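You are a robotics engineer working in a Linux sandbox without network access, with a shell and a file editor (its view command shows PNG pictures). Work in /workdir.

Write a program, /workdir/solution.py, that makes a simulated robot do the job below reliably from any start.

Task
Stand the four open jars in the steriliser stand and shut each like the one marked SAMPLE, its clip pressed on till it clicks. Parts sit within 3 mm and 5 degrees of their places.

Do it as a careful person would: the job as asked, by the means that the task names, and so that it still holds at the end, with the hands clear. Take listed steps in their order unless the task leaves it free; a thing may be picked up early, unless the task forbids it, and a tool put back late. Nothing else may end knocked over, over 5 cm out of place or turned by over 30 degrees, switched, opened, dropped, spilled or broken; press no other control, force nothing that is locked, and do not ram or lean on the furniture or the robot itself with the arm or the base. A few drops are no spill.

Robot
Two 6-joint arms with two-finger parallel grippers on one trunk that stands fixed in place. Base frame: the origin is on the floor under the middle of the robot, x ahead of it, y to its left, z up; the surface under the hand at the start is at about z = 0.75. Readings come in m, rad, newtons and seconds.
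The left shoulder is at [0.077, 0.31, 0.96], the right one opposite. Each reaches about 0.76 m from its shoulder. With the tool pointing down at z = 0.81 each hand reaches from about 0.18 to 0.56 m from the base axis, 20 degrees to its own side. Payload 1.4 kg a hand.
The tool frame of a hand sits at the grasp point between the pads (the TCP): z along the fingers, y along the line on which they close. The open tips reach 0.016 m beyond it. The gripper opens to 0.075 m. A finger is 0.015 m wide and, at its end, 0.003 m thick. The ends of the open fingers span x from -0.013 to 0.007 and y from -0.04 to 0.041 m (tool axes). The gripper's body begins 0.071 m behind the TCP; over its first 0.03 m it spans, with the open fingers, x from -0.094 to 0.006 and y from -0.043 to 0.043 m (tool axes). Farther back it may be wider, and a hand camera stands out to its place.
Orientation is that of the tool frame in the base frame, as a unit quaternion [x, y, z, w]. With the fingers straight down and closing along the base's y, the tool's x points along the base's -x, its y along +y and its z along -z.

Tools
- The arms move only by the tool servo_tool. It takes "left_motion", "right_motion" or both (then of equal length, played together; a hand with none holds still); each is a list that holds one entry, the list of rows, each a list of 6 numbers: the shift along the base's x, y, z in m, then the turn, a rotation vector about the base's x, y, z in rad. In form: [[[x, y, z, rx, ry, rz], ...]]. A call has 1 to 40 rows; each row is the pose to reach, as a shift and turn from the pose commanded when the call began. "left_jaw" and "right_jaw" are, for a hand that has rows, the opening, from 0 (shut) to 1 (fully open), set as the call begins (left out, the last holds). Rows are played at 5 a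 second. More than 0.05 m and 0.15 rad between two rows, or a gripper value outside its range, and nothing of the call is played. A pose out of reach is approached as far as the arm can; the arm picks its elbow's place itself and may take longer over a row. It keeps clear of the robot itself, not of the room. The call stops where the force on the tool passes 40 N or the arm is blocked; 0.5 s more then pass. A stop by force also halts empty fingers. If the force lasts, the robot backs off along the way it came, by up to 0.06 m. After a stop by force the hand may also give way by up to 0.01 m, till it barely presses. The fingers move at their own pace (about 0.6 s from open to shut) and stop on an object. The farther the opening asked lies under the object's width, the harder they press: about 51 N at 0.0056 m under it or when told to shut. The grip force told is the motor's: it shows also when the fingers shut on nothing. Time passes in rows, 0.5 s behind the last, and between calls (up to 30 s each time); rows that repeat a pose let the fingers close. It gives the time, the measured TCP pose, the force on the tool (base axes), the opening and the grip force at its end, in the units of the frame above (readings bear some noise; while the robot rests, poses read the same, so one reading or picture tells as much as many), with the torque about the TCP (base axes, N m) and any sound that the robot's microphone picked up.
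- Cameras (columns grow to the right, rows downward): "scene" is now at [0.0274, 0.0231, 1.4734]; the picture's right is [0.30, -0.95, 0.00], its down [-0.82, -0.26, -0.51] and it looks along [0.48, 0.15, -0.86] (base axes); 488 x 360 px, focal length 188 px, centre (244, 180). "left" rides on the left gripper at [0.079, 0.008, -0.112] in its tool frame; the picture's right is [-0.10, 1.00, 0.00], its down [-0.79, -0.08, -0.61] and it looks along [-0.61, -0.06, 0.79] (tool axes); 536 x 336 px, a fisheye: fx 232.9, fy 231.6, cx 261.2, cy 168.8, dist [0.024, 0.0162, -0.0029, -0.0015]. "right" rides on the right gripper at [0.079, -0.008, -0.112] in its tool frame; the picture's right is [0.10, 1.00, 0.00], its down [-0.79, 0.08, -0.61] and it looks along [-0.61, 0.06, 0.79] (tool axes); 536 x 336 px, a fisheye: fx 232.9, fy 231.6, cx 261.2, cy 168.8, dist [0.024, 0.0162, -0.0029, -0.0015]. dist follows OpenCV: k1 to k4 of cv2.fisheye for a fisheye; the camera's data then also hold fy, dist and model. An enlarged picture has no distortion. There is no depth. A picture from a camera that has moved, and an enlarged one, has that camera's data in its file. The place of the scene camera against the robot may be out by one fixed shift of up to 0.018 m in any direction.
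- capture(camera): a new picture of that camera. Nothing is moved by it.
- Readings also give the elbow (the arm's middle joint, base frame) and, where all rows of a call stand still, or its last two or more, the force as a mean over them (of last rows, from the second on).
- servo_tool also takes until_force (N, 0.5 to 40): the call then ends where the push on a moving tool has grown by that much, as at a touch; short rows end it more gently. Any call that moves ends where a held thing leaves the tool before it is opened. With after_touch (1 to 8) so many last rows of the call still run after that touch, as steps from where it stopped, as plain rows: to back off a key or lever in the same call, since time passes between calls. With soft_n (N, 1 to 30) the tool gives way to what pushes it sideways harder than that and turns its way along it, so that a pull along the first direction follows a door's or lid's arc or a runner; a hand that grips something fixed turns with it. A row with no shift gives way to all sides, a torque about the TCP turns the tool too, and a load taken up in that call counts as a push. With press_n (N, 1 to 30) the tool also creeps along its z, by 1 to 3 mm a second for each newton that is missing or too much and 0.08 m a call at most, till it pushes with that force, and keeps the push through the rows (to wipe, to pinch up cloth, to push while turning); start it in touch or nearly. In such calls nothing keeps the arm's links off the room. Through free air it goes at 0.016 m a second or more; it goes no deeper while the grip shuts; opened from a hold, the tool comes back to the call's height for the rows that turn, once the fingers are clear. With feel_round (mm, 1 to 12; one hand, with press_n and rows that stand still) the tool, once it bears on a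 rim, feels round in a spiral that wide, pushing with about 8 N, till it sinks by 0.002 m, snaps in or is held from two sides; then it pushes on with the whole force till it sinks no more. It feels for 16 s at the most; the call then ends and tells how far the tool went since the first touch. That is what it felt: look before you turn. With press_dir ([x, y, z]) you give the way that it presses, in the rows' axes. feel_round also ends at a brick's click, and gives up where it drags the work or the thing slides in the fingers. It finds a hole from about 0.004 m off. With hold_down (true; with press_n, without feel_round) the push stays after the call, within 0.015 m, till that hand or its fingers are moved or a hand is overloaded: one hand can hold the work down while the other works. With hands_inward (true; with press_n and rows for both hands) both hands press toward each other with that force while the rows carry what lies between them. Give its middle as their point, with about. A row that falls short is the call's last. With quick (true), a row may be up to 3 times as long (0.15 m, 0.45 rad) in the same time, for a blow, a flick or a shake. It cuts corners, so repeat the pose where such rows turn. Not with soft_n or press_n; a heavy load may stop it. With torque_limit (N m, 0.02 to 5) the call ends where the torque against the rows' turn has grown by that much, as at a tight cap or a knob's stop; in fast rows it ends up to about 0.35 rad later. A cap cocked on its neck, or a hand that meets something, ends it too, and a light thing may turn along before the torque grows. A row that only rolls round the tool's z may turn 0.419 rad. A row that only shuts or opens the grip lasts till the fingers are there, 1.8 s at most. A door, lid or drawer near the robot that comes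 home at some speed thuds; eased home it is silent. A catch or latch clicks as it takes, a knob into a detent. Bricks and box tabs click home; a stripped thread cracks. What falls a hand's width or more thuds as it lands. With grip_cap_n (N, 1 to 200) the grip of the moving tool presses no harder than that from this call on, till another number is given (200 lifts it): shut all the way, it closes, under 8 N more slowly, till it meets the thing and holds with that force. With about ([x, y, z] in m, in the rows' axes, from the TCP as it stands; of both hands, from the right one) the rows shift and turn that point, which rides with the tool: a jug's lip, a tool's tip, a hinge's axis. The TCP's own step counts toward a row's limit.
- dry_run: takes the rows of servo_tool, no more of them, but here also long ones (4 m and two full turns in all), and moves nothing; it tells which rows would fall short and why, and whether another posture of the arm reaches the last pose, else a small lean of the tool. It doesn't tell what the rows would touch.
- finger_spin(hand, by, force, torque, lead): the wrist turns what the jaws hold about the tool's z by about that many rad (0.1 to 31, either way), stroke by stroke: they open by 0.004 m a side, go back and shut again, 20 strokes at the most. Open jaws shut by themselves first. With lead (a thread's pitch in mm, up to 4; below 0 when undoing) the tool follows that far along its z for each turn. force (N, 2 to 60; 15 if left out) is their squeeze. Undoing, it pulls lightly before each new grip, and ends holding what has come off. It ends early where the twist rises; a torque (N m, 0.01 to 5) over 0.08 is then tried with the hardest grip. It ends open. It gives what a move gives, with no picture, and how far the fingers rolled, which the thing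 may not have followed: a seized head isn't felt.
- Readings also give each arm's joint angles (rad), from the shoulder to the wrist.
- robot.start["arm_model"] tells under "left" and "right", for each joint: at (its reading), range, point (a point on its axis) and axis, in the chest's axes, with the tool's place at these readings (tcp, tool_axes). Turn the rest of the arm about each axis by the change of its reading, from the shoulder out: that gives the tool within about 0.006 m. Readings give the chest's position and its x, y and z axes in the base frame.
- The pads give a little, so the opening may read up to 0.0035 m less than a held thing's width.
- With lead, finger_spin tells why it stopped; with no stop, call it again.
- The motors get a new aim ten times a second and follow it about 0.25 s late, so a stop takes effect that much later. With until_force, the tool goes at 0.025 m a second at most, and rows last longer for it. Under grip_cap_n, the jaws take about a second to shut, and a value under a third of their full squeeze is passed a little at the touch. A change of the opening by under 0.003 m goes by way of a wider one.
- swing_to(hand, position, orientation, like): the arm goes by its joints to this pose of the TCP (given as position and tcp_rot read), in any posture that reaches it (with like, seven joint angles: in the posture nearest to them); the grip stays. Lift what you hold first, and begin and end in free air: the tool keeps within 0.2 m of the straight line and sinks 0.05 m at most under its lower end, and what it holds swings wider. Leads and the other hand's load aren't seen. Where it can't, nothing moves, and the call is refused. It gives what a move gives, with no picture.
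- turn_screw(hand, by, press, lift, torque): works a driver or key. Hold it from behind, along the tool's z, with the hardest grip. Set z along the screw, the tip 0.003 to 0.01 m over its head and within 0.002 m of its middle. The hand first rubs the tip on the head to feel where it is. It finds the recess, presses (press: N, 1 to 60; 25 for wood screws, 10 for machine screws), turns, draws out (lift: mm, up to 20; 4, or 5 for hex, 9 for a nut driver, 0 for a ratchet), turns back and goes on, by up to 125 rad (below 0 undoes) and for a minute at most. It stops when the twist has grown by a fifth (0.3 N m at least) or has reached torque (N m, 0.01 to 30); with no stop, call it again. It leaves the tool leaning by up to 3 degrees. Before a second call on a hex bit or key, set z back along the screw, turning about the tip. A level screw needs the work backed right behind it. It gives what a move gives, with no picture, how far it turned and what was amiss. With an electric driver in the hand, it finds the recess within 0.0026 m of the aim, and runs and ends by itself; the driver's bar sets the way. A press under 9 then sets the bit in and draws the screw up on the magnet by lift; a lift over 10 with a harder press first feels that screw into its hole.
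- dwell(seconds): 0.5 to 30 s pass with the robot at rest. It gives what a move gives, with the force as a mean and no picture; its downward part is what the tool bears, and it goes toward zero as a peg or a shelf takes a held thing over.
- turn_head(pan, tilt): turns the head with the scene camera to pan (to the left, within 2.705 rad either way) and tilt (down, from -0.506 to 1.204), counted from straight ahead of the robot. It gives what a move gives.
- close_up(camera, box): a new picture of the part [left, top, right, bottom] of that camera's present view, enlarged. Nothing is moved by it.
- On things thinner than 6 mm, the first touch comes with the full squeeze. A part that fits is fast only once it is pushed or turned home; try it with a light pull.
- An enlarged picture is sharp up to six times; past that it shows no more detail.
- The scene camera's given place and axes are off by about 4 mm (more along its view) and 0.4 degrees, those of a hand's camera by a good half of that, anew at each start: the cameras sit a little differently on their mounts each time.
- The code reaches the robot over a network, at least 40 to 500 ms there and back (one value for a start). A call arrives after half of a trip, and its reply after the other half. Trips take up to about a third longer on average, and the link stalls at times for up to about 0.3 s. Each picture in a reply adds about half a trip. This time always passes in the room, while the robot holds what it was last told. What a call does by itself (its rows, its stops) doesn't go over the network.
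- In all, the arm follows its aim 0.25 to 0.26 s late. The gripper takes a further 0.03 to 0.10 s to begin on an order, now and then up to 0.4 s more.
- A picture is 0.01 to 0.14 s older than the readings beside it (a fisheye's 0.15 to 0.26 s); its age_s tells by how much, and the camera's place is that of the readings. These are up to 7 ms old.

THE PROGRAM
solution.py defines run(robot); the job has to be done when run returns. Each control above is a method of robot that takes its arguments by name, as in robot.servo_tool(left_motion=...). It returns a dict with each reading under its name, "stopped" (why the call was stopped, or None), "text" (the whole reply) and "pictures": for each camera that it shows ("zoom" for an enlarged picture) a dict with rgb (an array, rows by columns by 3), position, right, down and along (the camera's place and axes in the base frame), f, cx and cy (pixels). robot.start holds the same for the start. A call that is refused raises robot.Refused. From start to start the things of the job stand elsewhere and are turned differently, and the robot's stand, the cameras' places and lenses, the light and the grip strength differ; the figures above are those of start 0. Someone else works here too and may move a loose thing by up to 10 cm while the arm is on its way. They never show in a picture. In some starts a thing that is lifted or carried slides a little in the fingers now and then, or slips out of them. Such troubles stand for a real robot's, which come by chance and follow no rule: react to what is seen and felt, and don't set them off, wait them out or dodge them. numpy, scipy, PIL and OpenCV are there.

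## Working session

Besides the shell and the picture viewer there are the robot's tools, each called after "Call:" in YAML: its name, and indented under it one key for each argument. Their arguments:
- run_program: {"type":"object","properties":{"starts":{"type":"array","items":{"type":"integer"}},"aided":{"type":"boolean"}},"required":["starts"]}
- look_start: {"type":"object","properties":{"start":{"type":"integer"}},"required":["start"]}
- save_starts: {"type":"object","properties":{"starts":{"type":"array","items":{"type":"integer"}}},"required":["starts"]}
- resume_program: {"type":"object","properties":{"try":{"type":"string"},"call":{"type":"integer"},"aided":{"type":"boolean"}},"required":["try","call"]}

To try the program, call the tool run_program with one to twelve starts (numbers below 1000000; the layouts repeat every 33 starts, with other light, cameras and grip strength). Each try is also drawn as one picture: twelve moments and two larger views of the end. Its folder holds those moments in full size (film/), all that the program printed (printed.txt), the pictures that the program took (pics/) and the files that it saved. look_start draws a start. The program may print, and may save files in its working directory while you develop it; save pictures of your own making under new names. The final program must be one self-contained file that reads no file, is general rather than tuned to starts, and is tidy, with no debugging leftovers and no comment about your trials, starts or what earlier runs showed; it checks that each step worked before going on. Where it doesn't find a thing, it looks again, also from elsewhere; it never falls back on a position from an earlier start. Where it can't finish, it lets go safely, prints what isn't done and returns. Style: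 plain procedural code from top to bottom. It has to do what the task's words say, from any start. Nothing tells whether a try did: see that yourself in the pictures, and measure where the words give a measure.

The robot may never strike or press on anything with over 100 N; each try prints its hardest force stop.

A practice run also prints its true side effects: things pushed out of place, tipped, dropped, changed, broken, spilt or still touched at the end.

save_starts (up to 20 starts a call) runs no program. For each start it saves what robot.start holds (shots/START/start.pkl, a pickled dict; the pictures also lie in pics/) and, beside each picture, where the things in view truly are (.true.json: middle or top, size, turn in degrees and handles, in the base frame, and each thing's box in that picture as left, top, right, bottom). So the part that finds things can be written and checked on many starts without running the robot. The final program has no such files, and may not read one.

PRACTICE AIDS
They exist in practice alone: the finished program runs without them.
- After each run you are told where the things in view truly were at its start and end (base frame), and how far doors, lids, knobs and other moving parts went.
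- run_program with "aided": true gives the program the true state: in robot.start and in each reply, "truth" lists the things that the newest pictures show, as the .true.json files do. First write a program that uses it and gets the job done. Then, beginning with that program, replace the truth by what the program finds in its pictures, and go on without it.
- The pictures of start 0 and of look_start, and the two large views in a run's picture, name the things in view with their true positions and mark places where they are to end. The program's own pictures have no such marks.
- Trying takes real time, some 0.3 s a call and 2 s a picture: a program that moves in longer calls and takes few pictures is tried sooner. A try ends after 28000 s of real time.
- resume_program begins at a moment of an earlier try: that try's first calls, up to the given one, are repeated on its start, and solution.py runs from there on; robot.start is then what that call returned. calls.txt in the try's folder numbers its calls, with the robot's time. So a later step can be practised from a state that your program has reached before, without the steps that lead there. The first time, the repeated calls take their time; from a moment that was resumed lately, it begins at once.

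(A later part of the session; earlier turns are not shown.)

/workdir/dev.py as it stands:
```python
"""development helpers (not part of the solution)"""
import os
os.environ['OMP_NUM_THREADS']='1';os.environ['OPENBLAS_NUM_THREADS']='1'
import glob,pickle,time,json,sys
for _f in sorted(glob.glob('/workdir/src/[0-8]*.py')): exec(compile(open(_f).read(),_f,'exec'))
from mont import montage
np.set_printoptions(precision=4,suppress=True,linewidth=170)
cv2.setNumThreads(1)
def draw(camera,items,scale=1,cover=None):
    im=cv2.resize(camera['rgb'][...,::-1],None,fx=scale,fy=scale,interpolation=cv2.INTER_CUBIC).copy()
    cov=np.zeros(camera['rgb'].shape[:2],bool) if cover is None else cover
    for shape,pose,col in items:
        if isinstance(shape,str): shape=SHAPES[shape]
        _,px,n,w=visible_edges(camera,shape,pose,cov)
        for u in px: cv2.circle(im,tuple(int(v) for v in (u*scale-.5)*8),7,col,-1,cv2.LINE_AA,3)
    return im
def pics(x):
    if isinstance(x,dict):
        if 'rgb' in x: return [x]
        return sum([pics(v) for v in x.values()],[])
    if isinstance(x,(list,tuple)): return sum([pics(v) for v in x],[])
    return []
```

Call:
run_program:
  starts: [132,134,135,136,137,138,139,141,147,148,149,150]
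  aided: true

```text
start 132: the program ran to its end; ended at 2419 s after 1147 calls; force stops 0; side effects: none; picture: runs/033_start132/film.png
truly, at the start (base frame, m): steriliser stand middle [0.46, 0.16, 0.783], turned -90.0 degrees; ratatouille jar middle [0.28, 0.33, 0.799], turned 123.0 degrees; orange rubber ring middle [0.329, 0.525, 0.777], turned 90.0 degrees; glass jar lid middle [0.633, -0.086, 0.757], turned 79.0 degrees; ratatouille jar middle [0.37, 0.43, 0.799], turned -25.0 degrees; orange rubber ring middle [0.403, 0.525, 0.777], turned 105.0 degrees; glass jar lid middle [0.388, -0.21, 0.769], turned -55.0 degrees; ratatouille jar middle [0.635, 0.275, 0.787], turned 169.0 degrees; orange rubber ring middle [0.477, 0.525, 0.777], turned 120.0 degrees; glass jar lid middle [0.329, -0.105, 0.769], turned 2.0 degrees; ratatouille jar middle [0.49, 0.43, 0.799], turned 105.0 degrees; orange rubber ring middle [0.551, 0.525, 0.777], turned 135.0 degrees; glass jar lid middle [0.527, -0.125, 0.769], turned 60.0 degrees; steel spring clip middle [0.279, 0.129, 0.783], turned -55.0 degrees; steel spring clip middle [0.614, 0.074, 0.763], turned -95.0 degrees; steel spring clip middle [0.6, -0.006, 0.777], turned 41.0 degrees
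truly, at the end (base frame, m): steriliser stand middle [0.46, 0.16, 0.783], turned -90.0 degrees; ratatouille jar middle [0.414, 0.113, 0.803], turned 123.0 degrees; orange rubber ring middle [0.509, 0.209, 0.831], turned 47.0 degrees; glass jar lid middle [0.414, 0.113, 0.84], turned 80.0 degrees; ratatouille jar middle [0.508, 0.209, 0.803], turned -71.0 degrees; orange rubber ring middle [0.414, 0.113, 0.831], turned -8.0 degrees; glass jar lid middle [0.509, 0.209, 0.84], turned -9.0 degrees; ratatouille jar middle [0.414, 0.208, 0.803], turned 167.0 degrees; orange rubber ring middle [0.509, 0.113, 0.831], turned 49.0 degrees; glass jar lid middle [0.509, 0.113, 0.84], turned 3.0 degrees; ratatouille jar middle [0.508, 0.113, 0.803], turned 103.0 degrees; orange rubber ring middle [0.414, 0.209, 0.831], turned 88.0 degrees; glass jar lid middle [0.415, 0.208, 0.84], turned 105.0 degrees; steel spring clip middle [0.508, 0.209, 0.84], turned -90.0 degrees; steel spring clip middle [0.414, 0.208, 0.84], turned -135.0 degrees; steel spring clip middle [0.414, 0.113, 0.84], turned 60.0 degrees

start 134: the program ran to its end; ended at 1738 s after 829 calls; force stops 0; side effects: none; picture: runs/033_start134/film.png
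truly, at the start (base frame, m): steriliser stand middle [0.46, 0.16, 0.783], turned -90.0 degrees; ratatouille jar middle [0.677, 0.34, 0.778], turned 90.0 degrees; orange rubber ring middle [0.329, 0.525, 0.777], turned 90.0 degrees; glass jar lid middle [0.3, -0.196, 0.769], turned 122.0 degrees; ratatouille jar middle [0.519, 0.35, 0.799], turned -67.0 degrees; orange rubber ring middle [0.403, 0.525, 0.777], turned 105.0 degrees; glass jar lid middle [0.32, -0.105, 0.769], turned -90.0 degrees; ratatouille jar middle [0.631, 0.244, 0.787], turned -44.0 degrees; orange rubber ring middle [0.477, 0.525, 0.777], turned 120.0 degrees; glass jar lid middle [0.267, 0.015, 0.769], turned -50.0 degrees; ratatouille jar middle [0.279, 0.24, 0.799], turned -71.0 degrees; orange rubber ring middle [0.551, 0.525, 0.777], turned 135.0 degrees; glass jar lid middle [0.53, -0.104, 0.769], turned -90.0 degrees; steel spring clip middle [0.628, -0.006, 0.771], turned -41.0 degrees; steel spring clip middle [0.411, -0.207, 0.783], turned -176.0 degrees; steel spring clip middle [0.298, 0.153, 0.783], turned 7.0 degrees
truly, at the end (base frame, m): steriliser stand middle [0.46, 0.16, 0.783], turned -90.0 degrees; ratatouille jar middle [0.413, 0.209, 0.803], turned 45.0 degrees; orange rubber ring middle [0.509, 0.113, 0.831], turned -18.0 degrees; glass jar lid middle [0.414, 0.112, 0.84], turned 167.0 degrees; ratatouille jar middle [0.509, 0.208, 0.803], turned -68.0 degrees; orange rubber ring middle [0.509, 0.208, 0.831], turned 61.0 degrees; glass jar lid middle [0.509, 0.112, 0.84], turned -88.0 degrees; ratatouille jar middle [0.413, 0.112, 0.803], turned -73.0 degrees; orange rubber ring middle [0.413, 0.112, 0.831], turned 74.0 degrees; glass jar lid middle [0.51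, 0.208, 0.84], turned -5.0 degrees; ratatouille jar middle [0.509, 0.112, 0.803], turned -71.0 degrees; orange rubber ring middle [0.413, 0.209, 0.831], turned 120.0 degrees; glass jar lid middle [0.413, 0.209, 0.84], turned -45.0 degrees; steel spring clip middle [0.413, 0.112, 0.84], turned -45.0 degrees; steel spring clip middle [0.413, 0.209, 0.84], turned -105.0 degrees; steel spring clip middle [0.509, 0.112, 0.84], turned 61.0 degrees

start 135: the program ran to its end; ended at 1315 s after 728 calls; force stops 0; side effects: none; picture: runs/033_start135/film.png
truly, at the start (base frame, m): steriliser stand middle [0.406, 0.109, 0.783], turned -90.0 degrees; ratatouille jar middle [0.338, 0.284, 0.799], turned -94.0 degrees; orange rubber ring middle [0.275, 0.474, 0.777], turned 90.0 degrees; glass jar lid middle [0.342, -0.178, 0.769], turned -173.0 degrees; ratatouille jar middle [0.242, 0.288, 0.799], turned -6.0 degrees; orange rubber ring middle [0.349, 0.474, 0.777], turned 105.0 degrees; glass jar lid middle [0.249, -0.093, 0.769], turned 110.0 degrees; ratatouille jar middle [0.578, 0.218, 0.787], turned -115.0 degrees; orange rubber ring middle [0.423, 0.474, 0.777], turned 120.0 degrees; glass jar lid middle [0.581, -0.105, 0.757], turned 142.0 degrees; ratatouille jar middle [0.222, 0.121, 0.799], turned 28.0 degrees; orange rubber ring middle [0.497, 0.474, 0.777], turned 135.0 degrees; glass jar lid middle [0.578, -0.206, 0.757], turned 180.0 degrees; steel spring clip middle [0.497, -0.072, 0.783], turned 119.0 degrees; steel spring clip middle [0.423, -0.139, 0.783], turned 82.0 degrees; steel spring clip middle [0.591, -0.013, 0.771], turned 121.0 degrees
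truly, at the end (base frame, m): steriliser stand middle [0.406, 0.11, 0.783], turned -90.0 degrees; ratatouille jar middle [0.454, 0.062, 0.803], turned -95.0 degrees; orange rubber ring middle [0.358, 0.06, 0.831], turned 0.0 degrees; glass jar lid middle [0.455, 0.158, 0.84], turned -128.0 degrees; ratatouille jar middle [0.358, 0.061, 0.803], turned -6.0 degrees; orange rubber ring middle [0.454, 0.158, 0.831], turned 79.0 degrees; glass jar lid middle [0.455, 0.062, 0.84], turned 111.0 degrees; ratatouille jar middle [0.359, 0.157, 0.803], turned -115.0 degrees; orange rubber ring middle [0.359, 0.158, 0.831], turned 74.0 degrees; glass jar lid middle [0.359, 0.158, 0.84], turned -174.0 degrees; ratatouille jar middle [0.455, 0.157, 0.803], turned 28.0 degrees; orange rubber ring middle [0.454, 0.062, 0.831], turned 59.0 degrees; glass jar lid middle [0.358, 0.06, 0.84], turned -121.0 degrees; steel spring clip middle [0.358, 0.061, 0.84], turned 135.0 degrees; steel spring clip middle [0.359, 0.157, 0.84], turned 150.0 degrees; steel spring clip middle [0.455, 0.157, 0.84], turned 136.0 degrees

start 136: the program ran to its end; ended at 1770 s after 871 calls; force stops 0; side effects: none; picture: runs/033_start136/film.png
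truly, at the start (base frame, m): steriliser stand middle [0.457, 0.059, 0.783], turned -90.0 degrees; ratatouille jar middle [0.351, 0.227, 0.799], turned -57.0 degrees; orange rubber ring middle [0.328, 0.425, 0.777], turned 90.0 degrees; glass jar lid middle [0.259, -0.021, 0.769], turned -158.0 degrees; ratatouille jar middle [0.282, 0.107, 0.799], turned 61.0 degrees; orange rubber ring middle [0.402, 0.425, 0.777], turned 105.0 degrees; glass jar lid middle [0.351, -0.212, 0.769], turned -63.0 degrees; ratatouille jar middle [0.635, 0.139, 0.787], turned 179.0 degrees; orange rubber ring middle [0.476, 0.424, 0.777], turned 120.0 degrees; glass jar lid middle [0.372, -0.306, 0.769], turned 50.0 degrees; ratatouille jar middle [0.455, 0.211, 0.799], turned -95.0 degrees; orange rubber ring middle [0.55, 0.424, 0.777], turned 135.0 degrees; glass jar lid middle [0.641, -0.071, 0.757], turned 47.0 degrees; steel spring clip middle [0.398, -0.105, 0.783], turned -10.0 degrees; steel spring clip middle [0.518, -0.203, 0.783], turned 27.0 degrees; steel spring clip middle [0.644, -0.18, 0.771], turned -94.0 degrees
truly, at the end (base frame, m): steriliser stand middle [0.458, 0.059, 0.783], turned -90.0 degrees; ratatouille jar middle [0.409, 0.012, 0.803], turned -59.0 degrees; orange rubber ring middle [0.507, 0.108, 0.831], turned 29.0 degrees; glass jar lid middle [0.41, 0.109, 0.84], turned -144.0 degrees; ratatouille jar middle [0.506, 0.108, 0.803], turned 60.0 degrees; orange rubber ring middle [0.408, 0.012, 0.831], turned 31.0 degrees; glass jar lid middle [0.506, 0.013, 0.84], turned -63.0 degrees; ratatouille jar middle [0.41, 0.109, 0.803], turned 179.0 degrees; orange rubber ring middle [0.41, 0.109, 0.831], turned 77.0 degrees; glass jar lid middle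 [0.409, 0.012, 0.84], turned 94.0 degrees; ratatouille jar middle [0.506, 0.013, 0.803], turned -95.0 degrees; orange rubber ring middle [0.506, 0.013, 0.831], turned 93.0 degrees; glass jar lid middle [0.507, 0.108, 0.84], turned 76.0 degrees; steel spring clip middle [0.506, 0.108, 0.84], turned 75.0 degrees; steel spring clip middle [0.409, 0.012, 0.84], turned 135.0 degrees; steel spring clip middle [0.41, 0.109, 0.84], turned -149.0 degrees

start 137: the program ran to its end; ended at 1672 s after 861 calls; force stops 0; side effects: none; picture: runs/033_start137/film.png
truly, at the start (base frame, m): steriliser stand middle [0.51, 0.06, 0.783], turned -90.0 degrees; ratatouille jar middle [0.443, 0.266, 0.799], turned -95.0 degrees; orange rubber ring middle [0.379, 0.425, 0.777], turned 90.0 degrees; glass jar lid middle [0.355, -0.095, 0.769], turned -169.0 degrees; ratatouille jar middle [0.331, 0.165, 0.799], turned 71.0 degrees; orange rubber ring middle [0.453, 0.425, 0.777], turned 105.0 degrees; glass jar lid middle [0.328, -0.193, 0.769], turned 33.0 degrees; ratatouille jar middle [0.597, 0.244, 0.799], turned 132.0 degrees; orange rubber ring middle [0.527, 0.425, 0.777], turned 120.0 degrees; glass jar lid middle [0.363, -0.297, 0.769], turned 0.0 degrees; ratatouille jar middle [0.676, 0.131, 0.787], turned 43.0 degrees; orange rubber ring middle [0.601, 0.425, 0.777], turned 135.0 degrees; glass jar lid middle [0.455, -0.205, 0.769], turned -90.0 degrees; steel spring clip middle [0.642, -0.148, 0.777], turned 16.0 degrees; steel spring clip middle [0.693, -0.212, 0.771], turned 81.0 degrees; steel spring clip middle [0.469, -0.267, 0.783], turned 175.0 degrees
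truly, at the end (base frame, m): steriliser stand middle [0.51, 0.06, 0.783], turned -90.0 degrees; ratatouille jar middle [0.559, 0.108, 0.803], turned -94.0 degrees; orange rubber ring middle [0.464, 0.108, 0.831], turned 100.0 degrees; glass jar lid middle [0.56, 0.107, 0.84], turned -139.0 degrees; ratatouille jar middle [0.464, 0.012, 0.803], turned 69.0 degrees; orange rubber ring middle [0.464, 0.012, 0.831], turned 2.0 degrees; glass jar lid middle [0.56, 0.013, 0.84], turned 63.0 degrees; ratatouille jar middle [0.56, 0.012, 0.803], turned 101.0 degrees; orange rubber ring middle [0.559, 0.107, 0.831], turned 89.0 degrees; glass jar lid middle [0.464, 0.013, 0.84], turned 45.0 degrees; ratatouille jar middle [0.463, 0.108, 0.803], turned 44.0 degrees; orange rubber ring middle [0.56, 0.013, 0.831], turned 90.0 degrees; glass jar lid middle [0.464, 0.108, 0.84], turned 14.0 degrees; steel spring clip middle [0.463, 0.108, 0.84], turned 31.0 degrees; steel spring clip middle [0.56, 0.012, 0.84], turned 135.0 degrees; steel spring clip middle [0.464, 0.012, 0.84], turned 135.0 degrees

start 138: the program ran to its end; ended at 1532 s after 810 calls; force stops 0; side effects: none; picture: runs/033_start138/film.png
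truly, at the start (base frame, m): steriliser stand middle [0.41, 0.01, 0.783], turned -90.0 degrees; ratatouille jar middle [0.455, 0.187, 0.799], turned 1.0 degrees; orange rubber ring middle [0.279, 0.375, 0.777], turned 90.0 degrees; glass jar lid middle [0.227, 0.067, 0.769], turned -137.0 degrees; ratatouille jar middle [0.242, 0.159, 0.799], turned 80.0 degrees; orange rubber ring middle [0.353, 0.375, 0.777], turned 105.0 degrees; glass jar lid middle [0.25, -0.297, 0.769], turned 38.0 degrees; ratatouille jar middle [0.58, 0.04, 0.787], turned 28.0 degrees; orange rubber ring middle [0.427, 0.375, 0.777], turned 120.0 degrees; glass jar lid middle [0.283, -0.209, 0.769], turned -13.0 degrees; ratatouille jar middle [0.621, 0.203, 0.778], turned -102.0 degrees; orange rubber ring middle [0.501, 0.375, 0.777], turned 135.0 degrees; glass jar lid middle [0.25, -0.12, 0.769], turned -78.0 degrees; steel spring clip middle [0.55, -0.265, 0.777], turned 83.0 degrees; steel spring clip middle [0.569, -0.321, 0.777], turned -5.0 degrees; steel spring clip middle [0.466, -0.161, 0.783], turned -167.0 degrees
truly, at the end (base frame, m): steriliser stand middle [0.41, 0.01, 0.783], turned -90.0 degrees; ratatouille jar middle [0.459, 0.057, 0.803], turned -1.0 degrees; orange rubber ring middle [0.459, 0.056, 0.831], turned 42.0 degrees; glass jar lid middle [0.363, 0.059, 0.84], turned -137.0 degrees; ratatouille jar middle [0.457, -0.038, 0.803], turned 81.0 degrees; orange rubber ring middle [0.363, 0.059, 0.831], turned 59.0 degrees; glass jar lid middle [0.364, -0.038, 0.84], turned 39.0 degrees; ratatouille jar middle [0.363, -0.039, 0.803], turned 27.0 degrees; orange rubber ring middle [0.457, -0.038, 0.831], turned 74.0 degrees; glass jar lid middle [0.457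, -0.038, 0.84], turned -13.0 degrees; ratatouille jar middle [0.363, 0.059, 0.803], turned 141.0 degrees; orange rubber ring middle [0.363, -0.039, 0.831], turned 106.0 degrees; glass jar lid middle [0.459, 0.057, 0.84], turned -78.0 degrees; steel spring clip middle [0.457, -0.038, 0.84], turned 120.0 degrees; steel spring clip middle [0.363, 0.059, 0.84], turned 16.0 degrees; steel spring clip middle [0.459, 0.057, 0.84], turned 135.0 degrees

start 139: the program ran to its end; ended at 1524 s after 792 calls; force stops 0; side effects: none; picture: runs/033_start139/film.png
truly, at the start (base frame, m): steriliser stand middle [0.51, 0.16, 0.783], turned -90.0 degrees; ratatouille jar middle [0.334, 0.357, 0.799], turned 12.0 degrees; orange rubber ring middle [0.379, 0.525, 0.777], turned 90.0 degrees; glass jar lid middle [0.349, 0.098, 0.769], turned 126.0 degrees; ratatouille jar middle [0.697, 0.361, 0.787], turned 142.0 degrees; orange rubber ring middle [0.453, 0.525, 0.777], turned 105.0 degrees; glass jar lid middle [0.324, -0.097, 0.769], turned 110.0 degrees; ratatouille jar middle [0.677, 0.208, 0.787], turned -79.0 degrees; orange rubber ring middle [0.527, 0.525, 0.777], turned 120.0 degrees; glass jar lid middle [0.462, -0.006, 0.769], turned -139.0 degrees; ratatouille jar middle [0.518, 0.351, 0.799], turned 53.0 degrees; orange rubber ring middle [0.601, 0.525, 0.777], turned 135.0 degrees; glass jar lid middle [0.459, -0.129, 0.769], turned -102.0 degrees; steel spring clip middle [0.32, 0.19, 0.783], turned -76.0 degrees; steel spring clip middle [0.603, -0.015, 0.783], turned -22.0 degrees; steel spring clip middle [0.696, -0.14, 0.771], turned -10.0 degrees
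truly, at the end (base frame, m): steriliser stand middle [0.51, 0.16, 0.783], turned -90.0 degrees; ratatouille jar middle [0.559, 0.209, 0.803], turned 12.0 degrees; orange rubber ring middle [0.463, 0.208, 0.831], turned 45.0 degrees; glass jar lid middle [0.557, 0.112, 0.84], turned 156.0 degrees; ratatouille jar middle [0.464, 0.208, 0.803], turned 139.0 degrees; orange rubber ring middle [0.464, 0.113, 0.831], turned 60.0 degrees; glass jar lid middle [0.464, 0.113, 0.84], turned 111.0 degrees; ratatouille jar middle [0.463, 0.113, 0.803], turned -78.0 degrees; orange rubber ring middle [0.559, 0.208, 0.831], turned 89.0 degrees; glass jar lid middle [0.559, 0.209, 0.84], turned -139.0 degrees; ratatouille jar middle [0.558, 0.112, 0.803], turned 23.0 degrees; orange rubber ring middle [0.557, 0.112, 0.831], turned 88.0 degrees; glass jar lid middle [0.464, 0.207, 0.84], turned -71.0 degrees; steel spring clip middle [0.559, 0.209, 0.84], turned -134.0 degrees; steel spring clip middle [0.558, 0.112, 0.84], turned -45.0 degrees; steel spring clip middle [0.464, 0.208, 0.84], turned 90.0 degrees

start 141: the program ran to its end; ended at 1854 s after 850 calls; force stops 0; side effects: none; picture: runs/033_start141/film.png
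truly, at the start (base frame, m): steriliser stand middle [0.51, 0.11, 0.783], turned -90.0 degrees; ratatouille jar middle [0.381, 0.276, 0.799], turned 46.0 degrees; orange rubber ring middle [0.379, 0.475, 0.777], turned 90.0 degrees; glass jar lid middle [0.325, 0.128, 0.769], turned 148.0 degrees; ratatouille jar middle [0.42, 0.38, 0.799], turned -25.0 degrees; orange rubber ring middle [0.453, 0.475, 0.777], turned 105.0 degrees; glass jar lid middle [0.332, -0.145, 0.769], turned -117.0 degrees; ratatouille jar middle [0.598, 0.303, 0.799], turned 113.0 degrees; orange rubber ring middle [0.527, 0.475, 0.777], turned 120.0 degrees; glass jar lid middle [0.605, -0.109, 0.769], turned -20.0 degrees; ratatouille jar middle [0.7, 0.237, 0.787], turned -168.0 degrees; orange rubber ring middle [0.601, 0.475, 0.777], turned 135.0 degrees; glass jar lid middle [0.478, -0.175, 0.769], turned -128.0 degrees; steel spring clip middle [0.66, 0.01, 0.771], turned 81.0 degrees; steel spring clip middle [0.459, -0.081, 0.783], turned -158.0 degrees; steel spring clip middle [0.67, 0.149, 0.777], turned -3.0 degrees
truly, at the end (base frame, m): steriliser stand middle [0.51, 0.11, 0.783], turned -90.0 degrees; ratatouille jar middle [0.463, 0.063, 0.803], turned 45.0 degrees; orange rubber ring middle [0.557, 0.16, 0.831], turned -27.0 degrees; glass jar lid middle [0.557, 0.159, 0.84], turned 149.0 degrees; ratatouille jar middle [0.558, 0.159, 0.803], turned -26.0 degrees; orange rubber ring middle [0.558, 0.063, 0.831], turned 13.0 degrees; glass jar lid middle [0.559, 0.064, 0.84], turned -87.0 degrees; ratatouille jar middle [0.558, 0.064, 0.803], turned 99.0 degrees; orange rubber ring middle [0.536, 0.469, 0.777], turned 119.0 degrees; glass jar lid middle [0.605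, -0.109, 0.769], turned -20.0 degrees; ratatouille jar middle [0.463, 0.158, 0.803], turned -167.0 degrees; orange rubber ring middle [0.607, 0.459, 0.774], turned 133.0 degrees; glass jar lid middle [0.478, -0.175, 0.769], turned -128.0 degrees; steel spring clip middle [0.66, 0.01, 0.771], turned 81.0 degrees; steel spring clip middle [0.558, 0.064, 0.84], turned -119.0 degrees; steel spring clip middle [0.558, 0.159, 0.84], turned -105.0 degrees
Not in place: the ring at cup 3, the lid at cup 3, the clip at cup 3, the ring at cup 4, the lid at cup 4, the clip at cup 4

start 147: the program ran to its end; ended at 1289 s after 720 calls; force stops 0; side effects: none; picture: runs/033_start147/film.png
truly, at the start (base frame, m): steriliser stand middle [0.473, 0.201, 0.783], turned -173.0 degrees; ratatouille jar middle [0.318, 0.386, 0.799], turned 62.0 degrees; orange rubber ring middle [0.329, 0.575, 0.777], turned 90.0 degrees; glass jar lid middle [0.267, 0.023, 0.769], turned 20.0 degrees; ratatouille jar middle [0.37, 0.48, 0.799], turned -25.0 degrees; orange rubber ring middle [0.403, 0.575, 0.777], turned 105.0 degrees; glass jar lid middle [0.319, -0.147, 0.769], turned 30.0 degrees; ratatouille jar middle [0.557, 0.409, 0.799], turned -58.0 degrees; orange rubber ring middle [0.477, 0.575, 0.777], turned 120.0 degrees; glass jar lid middle [0.295, 0.131, 0.769], turned 12.0 degrees; ratatouille jar middle [0.267, 0.29, 0.799], turned 139.0 degrees; orange rubber ring middle [0.551, 0.575, 0.777], turned 135.0 degrees; glass jar lid middle [0.423, -0.103, 0.769], turned -56.0 degrees; steel spring clip middle [0.63, 0.044, 0.771], turned 116.0 degrees; steel spring clip middle [0.635, -0.047, 0.771], turned -60.0 degrees; steel spring clip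 middle [0.648, 0.268, 0.771], turned -146.0 degrees
truly, at the end (base frame, m): steriliser stand middle [0.473, 0.201, 0.783], turned -173.0 degrees; ratatouille jar middle [0.527, 0.16, 0.803], turned 59.0 degrees; orange rubber ring middle [0.433, 0.147, 0.831], turned 1.0 degrees; glass jar lid middle [0.527, 0.16, 0.84], turned 63.0 degrees; ratatouille jar middle [0.515, 0.254, 0.803], turned -23.0 degrees; orange rubber ring middle [0.515, 0.254, 0.831], turned 60.0 degrees; glass jar lid middle [0.433, 0.147, 0.84], turned 30.0 degrees; ratatouille jar middle [0.421, 0.244, 0.803], turned -59.0 degrees; orange rubber ring middle [0.527, 0.161, 0.831], turned 76.0 degrees; glass jar lid middle [0.515, 0.254, 0.84], turned 14.0 degrees; ratatouille jar middle [0.432, 0.148, 0.803], turned 150.0 degrees; orange rubber ring middle [0.421, 0.243, 0.831], turned 89.0 degrees; glass jar lid middle [0.421, 0.243, 0.84], turned -56.0 degrees; steel spring clip middle [0.421, 0.244, 0.84], turned 149.0 degrees; steel spring clip middle [0.432, 0.148, 0.84], turned -46.0 degrees; steel spring clip middle [0.515, 0.254, 0.84], turned -75.0 degrees

start 148: the program ran to its end; ended at 1479 s after 677 calls; force stops 0; side effects: none; picture: runs/033_start148/film.png
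truly, at the start (base frame, m): steriliser stand middle [0.436, 0.003, 0.783], turned -92.0 degrees; ratatouille jar middle [0.357, 0.208, 0.799], turned -95.0 degrees; orange rubber ring middle [0.279, 0.375, 0.777], turned 90.0 degrees; glass jar lid middle [0.221, -0.119, 0.769], turned -137.0 degrees; ratatouille jar middle [0.229, 0.172, 0.799], turned 140.0 degrees; orange rubber ring middle [0.353, 0.375, 0.777], turned 105.0 degrees; glass jar lid middle [0.228, -0.324, 0.769], turned 126.0 degrees; ratatouille jar middle [0.275, 0.038, 0.799], turned -161.0 degrees; orange rubber ring middle [0.427, 0.375, 0.777], turned 120.0 degrees; glass jar lid middle [0.376, -0.158, 0.769], turned -161.0 degrees; ratatouille jar middle [0.54, 0.209, 0.799], turned 1.0 degrees; orange rubber ring middle [0.501, 0.375, 0.777], turned 135.0 degrees; glass jar lid middle [0.569, -0.169, 0.764], turned -15.0 degrees; steel spring clip middle [0.329, -0.33, 0.783], turned -23.0 degrees; steel spring clip middle [0.455, -0.153, 0.783], turned 128.0 degrees; steel spring clip middle [0.572, -0.291, 0.771], turned 115.0 degrees
truly, at the end (base frame, m): steriliser stand middle [0.436, 0.003, 0.783], turned -91.0 degrees; ratatouille jar middle [0.484, -0.047, 0.803], turned -123.0 degrees; orange rubber ring middle [0.279, 0.376, 0.777], turned 91.0 degrees; glass jar lid middle [0.221, -0.119, 0.769], turned -137.0 degrees; ratatouille jar middle [0.388, -0.044, 0.803], turned 80.0 degrees; orange rubber ring middle [0.353, 0.377, 0.777], turned 106.0 degrees; glass jar lid middle [0.228, -0.324, 0.769], turned 126.0 degrees; ratatouille jar middle [0.275, 0.038, 0.799], turned -161.0 degrees; orange rubber ring middle [0.427, 0.378, 0.777], turned 121.0 degrees; glass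 jar lid middle [0.376, -0.158, 0.769], turned -161.0 degrees; ratatouille jar middle [0.486, 0.05, 0.803], turned 1.0 degrees; orange rubber ring middle [0.502, 0.352, 0.773], turned 133.0 degrees; glass jar lid middle [0.569, -0.169, 0.764], turned -15.0 degrees; steel spring clip middle [0.329, -0.33, 0.783], turned -23.0 degrees; steel spring clip middle [0.455, -0.153, 0.783], turned 128.0 degrees; steel spring clip middle [0.572, -0.291, 0.771], turned 115.0 degrees

start 149: the program ran to its end; ended at 1548 s after 791 calls; force stops 0; side effects: none; picture: runs/033_start149/film.png
truly, at the start (base frame, m): steriliser stand middle [0.408, 0.046, 0.783], turned -90.0 degrees; ratatouille jar middle [0.28, 0.22, 0.799], turned -65.0 degrees; orange rubber ring middle [0.276, 0.411, 0.777], turned 90.0 degrees; glass jar lid middle [0.263, -0.302, 0.769], turned 120.0 degrees; ratatouille jar middle [0.571, 0.216, 0.787], turned -25.0 degrees; orange rubber ring middle [0.35, 0.411, 0.777], turned 105.0 degrees; glass jar lid middle [0.226, -0.161, 0.769], turned 139.0 degrees; ratatouille jar middle [0.438, 0.221, 0.799], turned 40.0 degrees; orange rubber ring middle [0.424, 0.411, 0.777], turned 120.0 degrees; glass jar lid middle [0.385, -0.134, 0.769], turned -52.0 degrees; ratatouille jar middle [0.437, 0.316, 0.799], turned 105.0 degrees; orange rubber ring middle [0.498, 0.412, 0.777], turned 135.0 degrees; glass jar lid middle [0.523, -0.114, 0.769], turned 132.0 degrees; steel spring clip middle [0.567, -0.023, 0.777], turned 169.0 degrees; steel spring clip middle [0.267, -0.039, 0.783], turned -67.0 degrees; steel spring clip middle [0.561, -0.198, 0.771], turned 92.0 degrees
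truly, at the end (base frame, m): steriliser stand middle [0.408, 0.046, 0.783], turned -90.0 degrees; ratatouille jar middle [0.457, -0.001, 0.803], turned -62.0 degrees; orange rubber ring middle [0.361, -0.001, 0.831], turned 1.0 degrees; glass jar lid middle [0.361, -0.001, 0.84], turned 120.0 degrees; ratatouille jar middle [0.361, 0.095, 0.803], turned -24.0 degrees; orange rubber ring middle [0.361, 0.095, 0.831], turned -4.0 degrees; glass jar lid middle [0.361, 0.095, 0.84], turned 109.0 degrees; ratatouille jar middle [0.457, 0.094, 0.803], turned 39.0 degrees; orange rubber ring middle [0.457, -0.001, 0.831], turned 78.0 degrees; glass jar lid middle [0.457, 0.093, 0.84], turned -52.0 degrees; ratatouille jar middle [0.361, -0.002, 0.803], turned 33.0 degrees; orange rubber ring middle [0.457, 0.093, 0.831], turned 61.0 degrees; glass jar lid middle [0.457, -0.001, 0.84], turned 132.0 degrees; steel spring clip middle [0.361, 0.095, 0.84], turned 135.0 degrees; steel spring clip middle [0.457, 0.094, 0.84], turned -74.0 degrees; steel spring clip middle [0.457, -0.001, 0.84], turned 121.0 degrees

start 150: the program ran to its end; ended at 1563 s after 749 calls; force stops 0; side effects: none; picture: runs/033_start150/film.png
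truly, at the start (base frame, m): steriliser stand middle [0.41, 0.11, 0.783], turned -90.0 degrees; ratatouille jar middle [0.32, 0.285, 0.799], turned -90.0 degrees; orange rubber ring middle [0.279, 0.475, 0.777], turned 90.0 degrees; glass jar lid middle [0.287, -0.233, 0.769], turned 84.0 degrees; ratatouille jar middle [0.32, 0.38, 0.799], turned -25.0 degrees; orange rubber ring middle [0.353, 0.475, 0.777], turned 105.0 degrees; glass jar lid middle [0.241, -0.107, 0.769], turned 22.0 degrees; ratatouille jar middle [0.498, 0.278, 0.799], turned 128.0 degrees; orange rubber ring middle [0.427, 0.475, 0.777], turned 120.0 degrees; glass jar lid middle [0.499, -0.104, 0.769], turned -54.0 degrees; ratatouille jar middle [0.225, 0.241, 0.799], turned -8.0 degrees; orange rubber ring middle [0.501, 0.475, 0.777], turned 135.0 degrees; glass jar lid middle [0.396, -0.057, 0.769], turned -152.0 degrees; steel spring clip middle [0.279, 0.085, 0.783], turned 91.0 degrees; steel spring clip middle [0.581, -0.201, 0.771], turned 141.0 degrees; steel spring clip middle [0.481, -0.193, 0.783], turned -12.0 degrees
truly, at the end (base frame, m): steriliser stand middle [0.41, 0.11, 0.783], turned -90.0 degrees; ratatouille jar middle [0.459, 0.157, 0.803], turned -88.0 degrees; orange rubber ring middle [0.363, 0.063, 0.831], turned 0.0 degrees; glass jar lid middle [0.363, 0.157, 0.84], turned 115.0 degrees; ratatouille jar middle [0.363, 0.063, 0.803], turned -69.0 degrees; orange rubber ring middle [0.364, 0.157, 0.831], turned 46.0 degrees; glass jar lid middle [0.46, 0.158, 0.84], turned 22.0 degrees; ratatouille jar middle [0.459, 0.063, 0.803], turned 127.0 degrees; orange rubber ring middle [0.459, 0.158, 0.831], turned 77.0 degrees; glass jar lid middle [0.363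, 0.063, 0.84], turned -54.0 degrees; ratatouille jar middle [0.364, 0.158, 0.803], turned -8.0 degrees; orange rubber ring middle [0.459, 0.062, 0.831], turned 90.0 degrees; glass jar lid middle [0.459, 0.062, 0.84], turned -151.0 degrees; steel spring clip middle [0.459, 0.063, 0.84], turned 45.0 degrees; steel spring clip middle [0.363, 0.063, 0.84], turned 135.0 degrees; steel spring clip middle [0.364, 0.158, 0.84], turned 90.0 degrees
```

```bash
cd /workdir; python3 rep.py b 033 | cut -c1-600; cat runs/033*/printed.txt
```

```text
033_start132 t2418 [4, 4, 4, 4] loose [] | 2 Jl10 NOTAKE|17 Cr40~ NOTAKE|20 Cr50~ NOTAKE|22 Cr-40~ NOTAKE|23 Cr-40~ NOTAKE|24 Cl50~ NOTAKE moves 27
033_start134 t1738 [4, 4, 4, 4] loose [] | 13 Cl10 re re 0.4 moves 17
033_start135 t1315 [4, 4, 4, 4] loose [] | 0 Jl5 ANCH NOTAKE moves 17
033_start136 t1769 [4, 4, 4, 4] loose [] | 13 Cl25 2.7 moves 19
033_start137 t1672 [4, 4, 4, 4] loose [] | 6 Rl15 NOTAKE|8 Rl10 NOTAKE|9 Rl10 NOTAKE|18 Cr40~ NOTAKE moves 21
033_start138 t1532 [4, 4, 4, 4] loose [] | 9 Lr10 re re 1.0 moves 18
033_start139 t1524 [4, 4, 4, 4] loose [] |  moves 17
033_start141 t1854 [4, 4, 1, 1] loose ['clip', 'ring', 'lid', 'lid', 'ring', 'clip'] | 0 Cl46~ NOTAKE|6 Rl25 NOTAKE|7 Rl25 NOTAKE|8 Rl25 NOTAKE|10 Rl25 NOTAKE|11 Rl20 NOTAKE|13 Rl10 NOTAKE|17 Cl20 2.3 SEARCH SEARCH SEARCH moves 18
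033_start147 t1289 [4, 4, 4, 4] loose [] | 1 Jl5 NOTAKE moves 17
033_start148 t1478 [1, 1, 0, 1] loose ['clip', 'clip', 'clip', 'clip', 'ring', 'ring', 'ring', 'ring', 'lid', 'lid', 'lid', 'lid', 'jar'] | 2 Jl10 NOTAKE|3 Jl52 ANCH NOTAKE|4 Jl52 ANCH NOTAKE|5 Jl52 ANCH NOTAKE|6 Jl52 ANCH NOTAKE|7 Jl52 ANCH NOTAKE|8 Jl52 ANCH NOTAKE|9 Jl52 ANCH NOTAKE|10 Jl52 ANCH NOTAKE|11 Jl52 ANCH NOTAKE|12 Jl52 ANCH NOTAKE|13 Jl52 ANCH NOTAKE|14 Jl52 ANCH NOTAKE|15 Jl52 ANCH NOTAKE|16 Jl52 ANCH NOTAKE|17 Jl52 ANCH NOTAKE|18 Jl52 ANCH NOTAKE|19 Jl52 ANCH NOTAKE|20 Jl52 ANCH NOTAKE|21 Jl52 ANCH NOTAKE|22 Jl52 ANCH NOTAKE|23 Jl52 ANCH NOTAKE|24 Jl52 ANCH NOTAKE|25 Jl52 ANCH 
033_start149 t1547 [4, 4, 4, 4] loose [] | 1 Jl0 NOTAKE|16 Cr35 NOTAKE moves 18
033_start150 t1563 [4, 4, 4, 4] loose [] | 3 Jl0 ANCH NOTAKE moves 18
Not in place: the ring at cup 3, the lid at cup 3, the clip at cup 3, the ring at cup 4, the lid at cup 4, the clip at cup 4
```

```bash
cd /workdir && ls && wc -l src/*.py && python3 rep.py b 033 | cut -c1-400
```

```text
build.sh
data.py
dev.py
exp
k0.py
lint.py
lst.py
mkresume.py
mont.py
ortho.py
ov.py
pics
plan.py
rep.py
runs
sh.py
shots
solution.py
src
start0
t1.py
t10.py
t11.py
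t12.py
t13.py
t14.py
t15.py
t16.py
t17.py
t18.py
t19.py
t2.py
t20.py
t21.py
t22.py
t23.py
t24.py
t25.py
t26.py
t27.py
t28.py
t29.py
t2b.py
t3.py
t30.py
t31.py
t32.py
t33.py
t34.py
t35.py
t36.py
t37.py
t38.py
t39.py
t4.py
t40.py
t41.py
t42.py
t43.py
t44.py
t45.py
t46.py
t47.py
t48.py
t49.py
t4b.py
t5.py
t50.py
t51.py
t52.py
t53.py
t54.py
t55.py
t56.py
t57.py
t58.py
t59.py
t6.py
t60.py
t61.py
t62.py
   63 src/10_geometry.py
  237 src/20_arm.py
   56 src/30_camera.py
  165 src/40_shapes.py
   75 src/50_space.py
  162 src/60_calibration.py
  285 src/65_survey.py
  239 src/70_plan.py
  322 src/80_handle.py
  150 src/90_job.py
 1754 total
033_start132 t2418 [4, 4, 4, 4] loose [] | 2 Jl10 NOTAKE|17 Cr40~ NOTAKE|20 Cr50~ NOTAKE|22 Cr-40~ NOTAKE|23 Cr-40~ NOTAKE|24 Cl50~ NOTAKE moves 27
033_start134 t1738 [4, 4, 4, 4] loose [] | 13 Cl10 re re 0.4 moves 17
033_start135 t1315 [4, 4, 4, 4] loose [] | 0 Jl5 ANCH NOTAKE moves 17
033_start136 t1769 [4, 4, 4, 4] loose [] | 13 Cl25 2.7 moves 19
033_start137 t1672 [4, 4, 4, 4] loose [] | 6 Rl15 NOTAKE|8 Rl10 NOTAKE|9 Rl10 NOTAKE|18 Cr40~ NOTAKE moves 21
033_start138 t1532 [4, 4, 4, 4] loose [] | 9 Lr10 re re 1.0 moves 18
033_start139 t1524 [4, 4, 4, 4] loose [] |  moves 17
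033_start141 t1854 [4, 4, 1, 1] loose ['clip', 'ring', 'lid', 'lid', 'ring', 'clip'] | 0 Cl46~ NOTAKE|6 Rl25 NOTAKE|7 Rl25 NOTAKE|8 Rl25 NOTAKE|10 Rl25 NOTAKE|11 Rl20 NOTAKE|13 Rl10 NOTAKE|17 Cl20 2.3 SEARCH SEARCH SEARCH moves 18
033_start147 t1289 [4, 4, 4, 4] loose [] | 1 Jl5 NOTAKE moves 17
033_start148 t1478 [1, 1, 0, 1] loose ['clip', 'clip', 'clip', 'clip', 'ring', 'ring', 'ring', 'ring', 'lid', 'lid', 'lid', 'lid', 'jar'] | 2 Jl10 NOTAKE|3 Jl52 ANCH NOTAKE|4 Jl52 ANCH NOTAKE|5 Jl52 ANCH NOTAKE|6 Jl52 ANCH NOTAKE|7 Jl52 ANCH NOTAKE|8 Jl52 ANCH NOTAKE|9 Jl52 ANCH NOTAKE|10 Jl52 ANCH NOTAKE|11 Jl52 ANCH NOTAKE|12 Jl52 ANCH NOTAKE|13 Jl52 ANCH NOTAKE|14 Jl52 ANCH NOTAKE|15 Jl52 ANCH 
033_start149 t1547 [4, 4, 4, 4] loose [] | 1 Jl0 NOTAKE|16 Cr35 NOTAKE moves 18
033_start150 t1563 [4, 4, 4, 4] loose [] | 3 Jl0 ANCH NOTAKE moves 18
```

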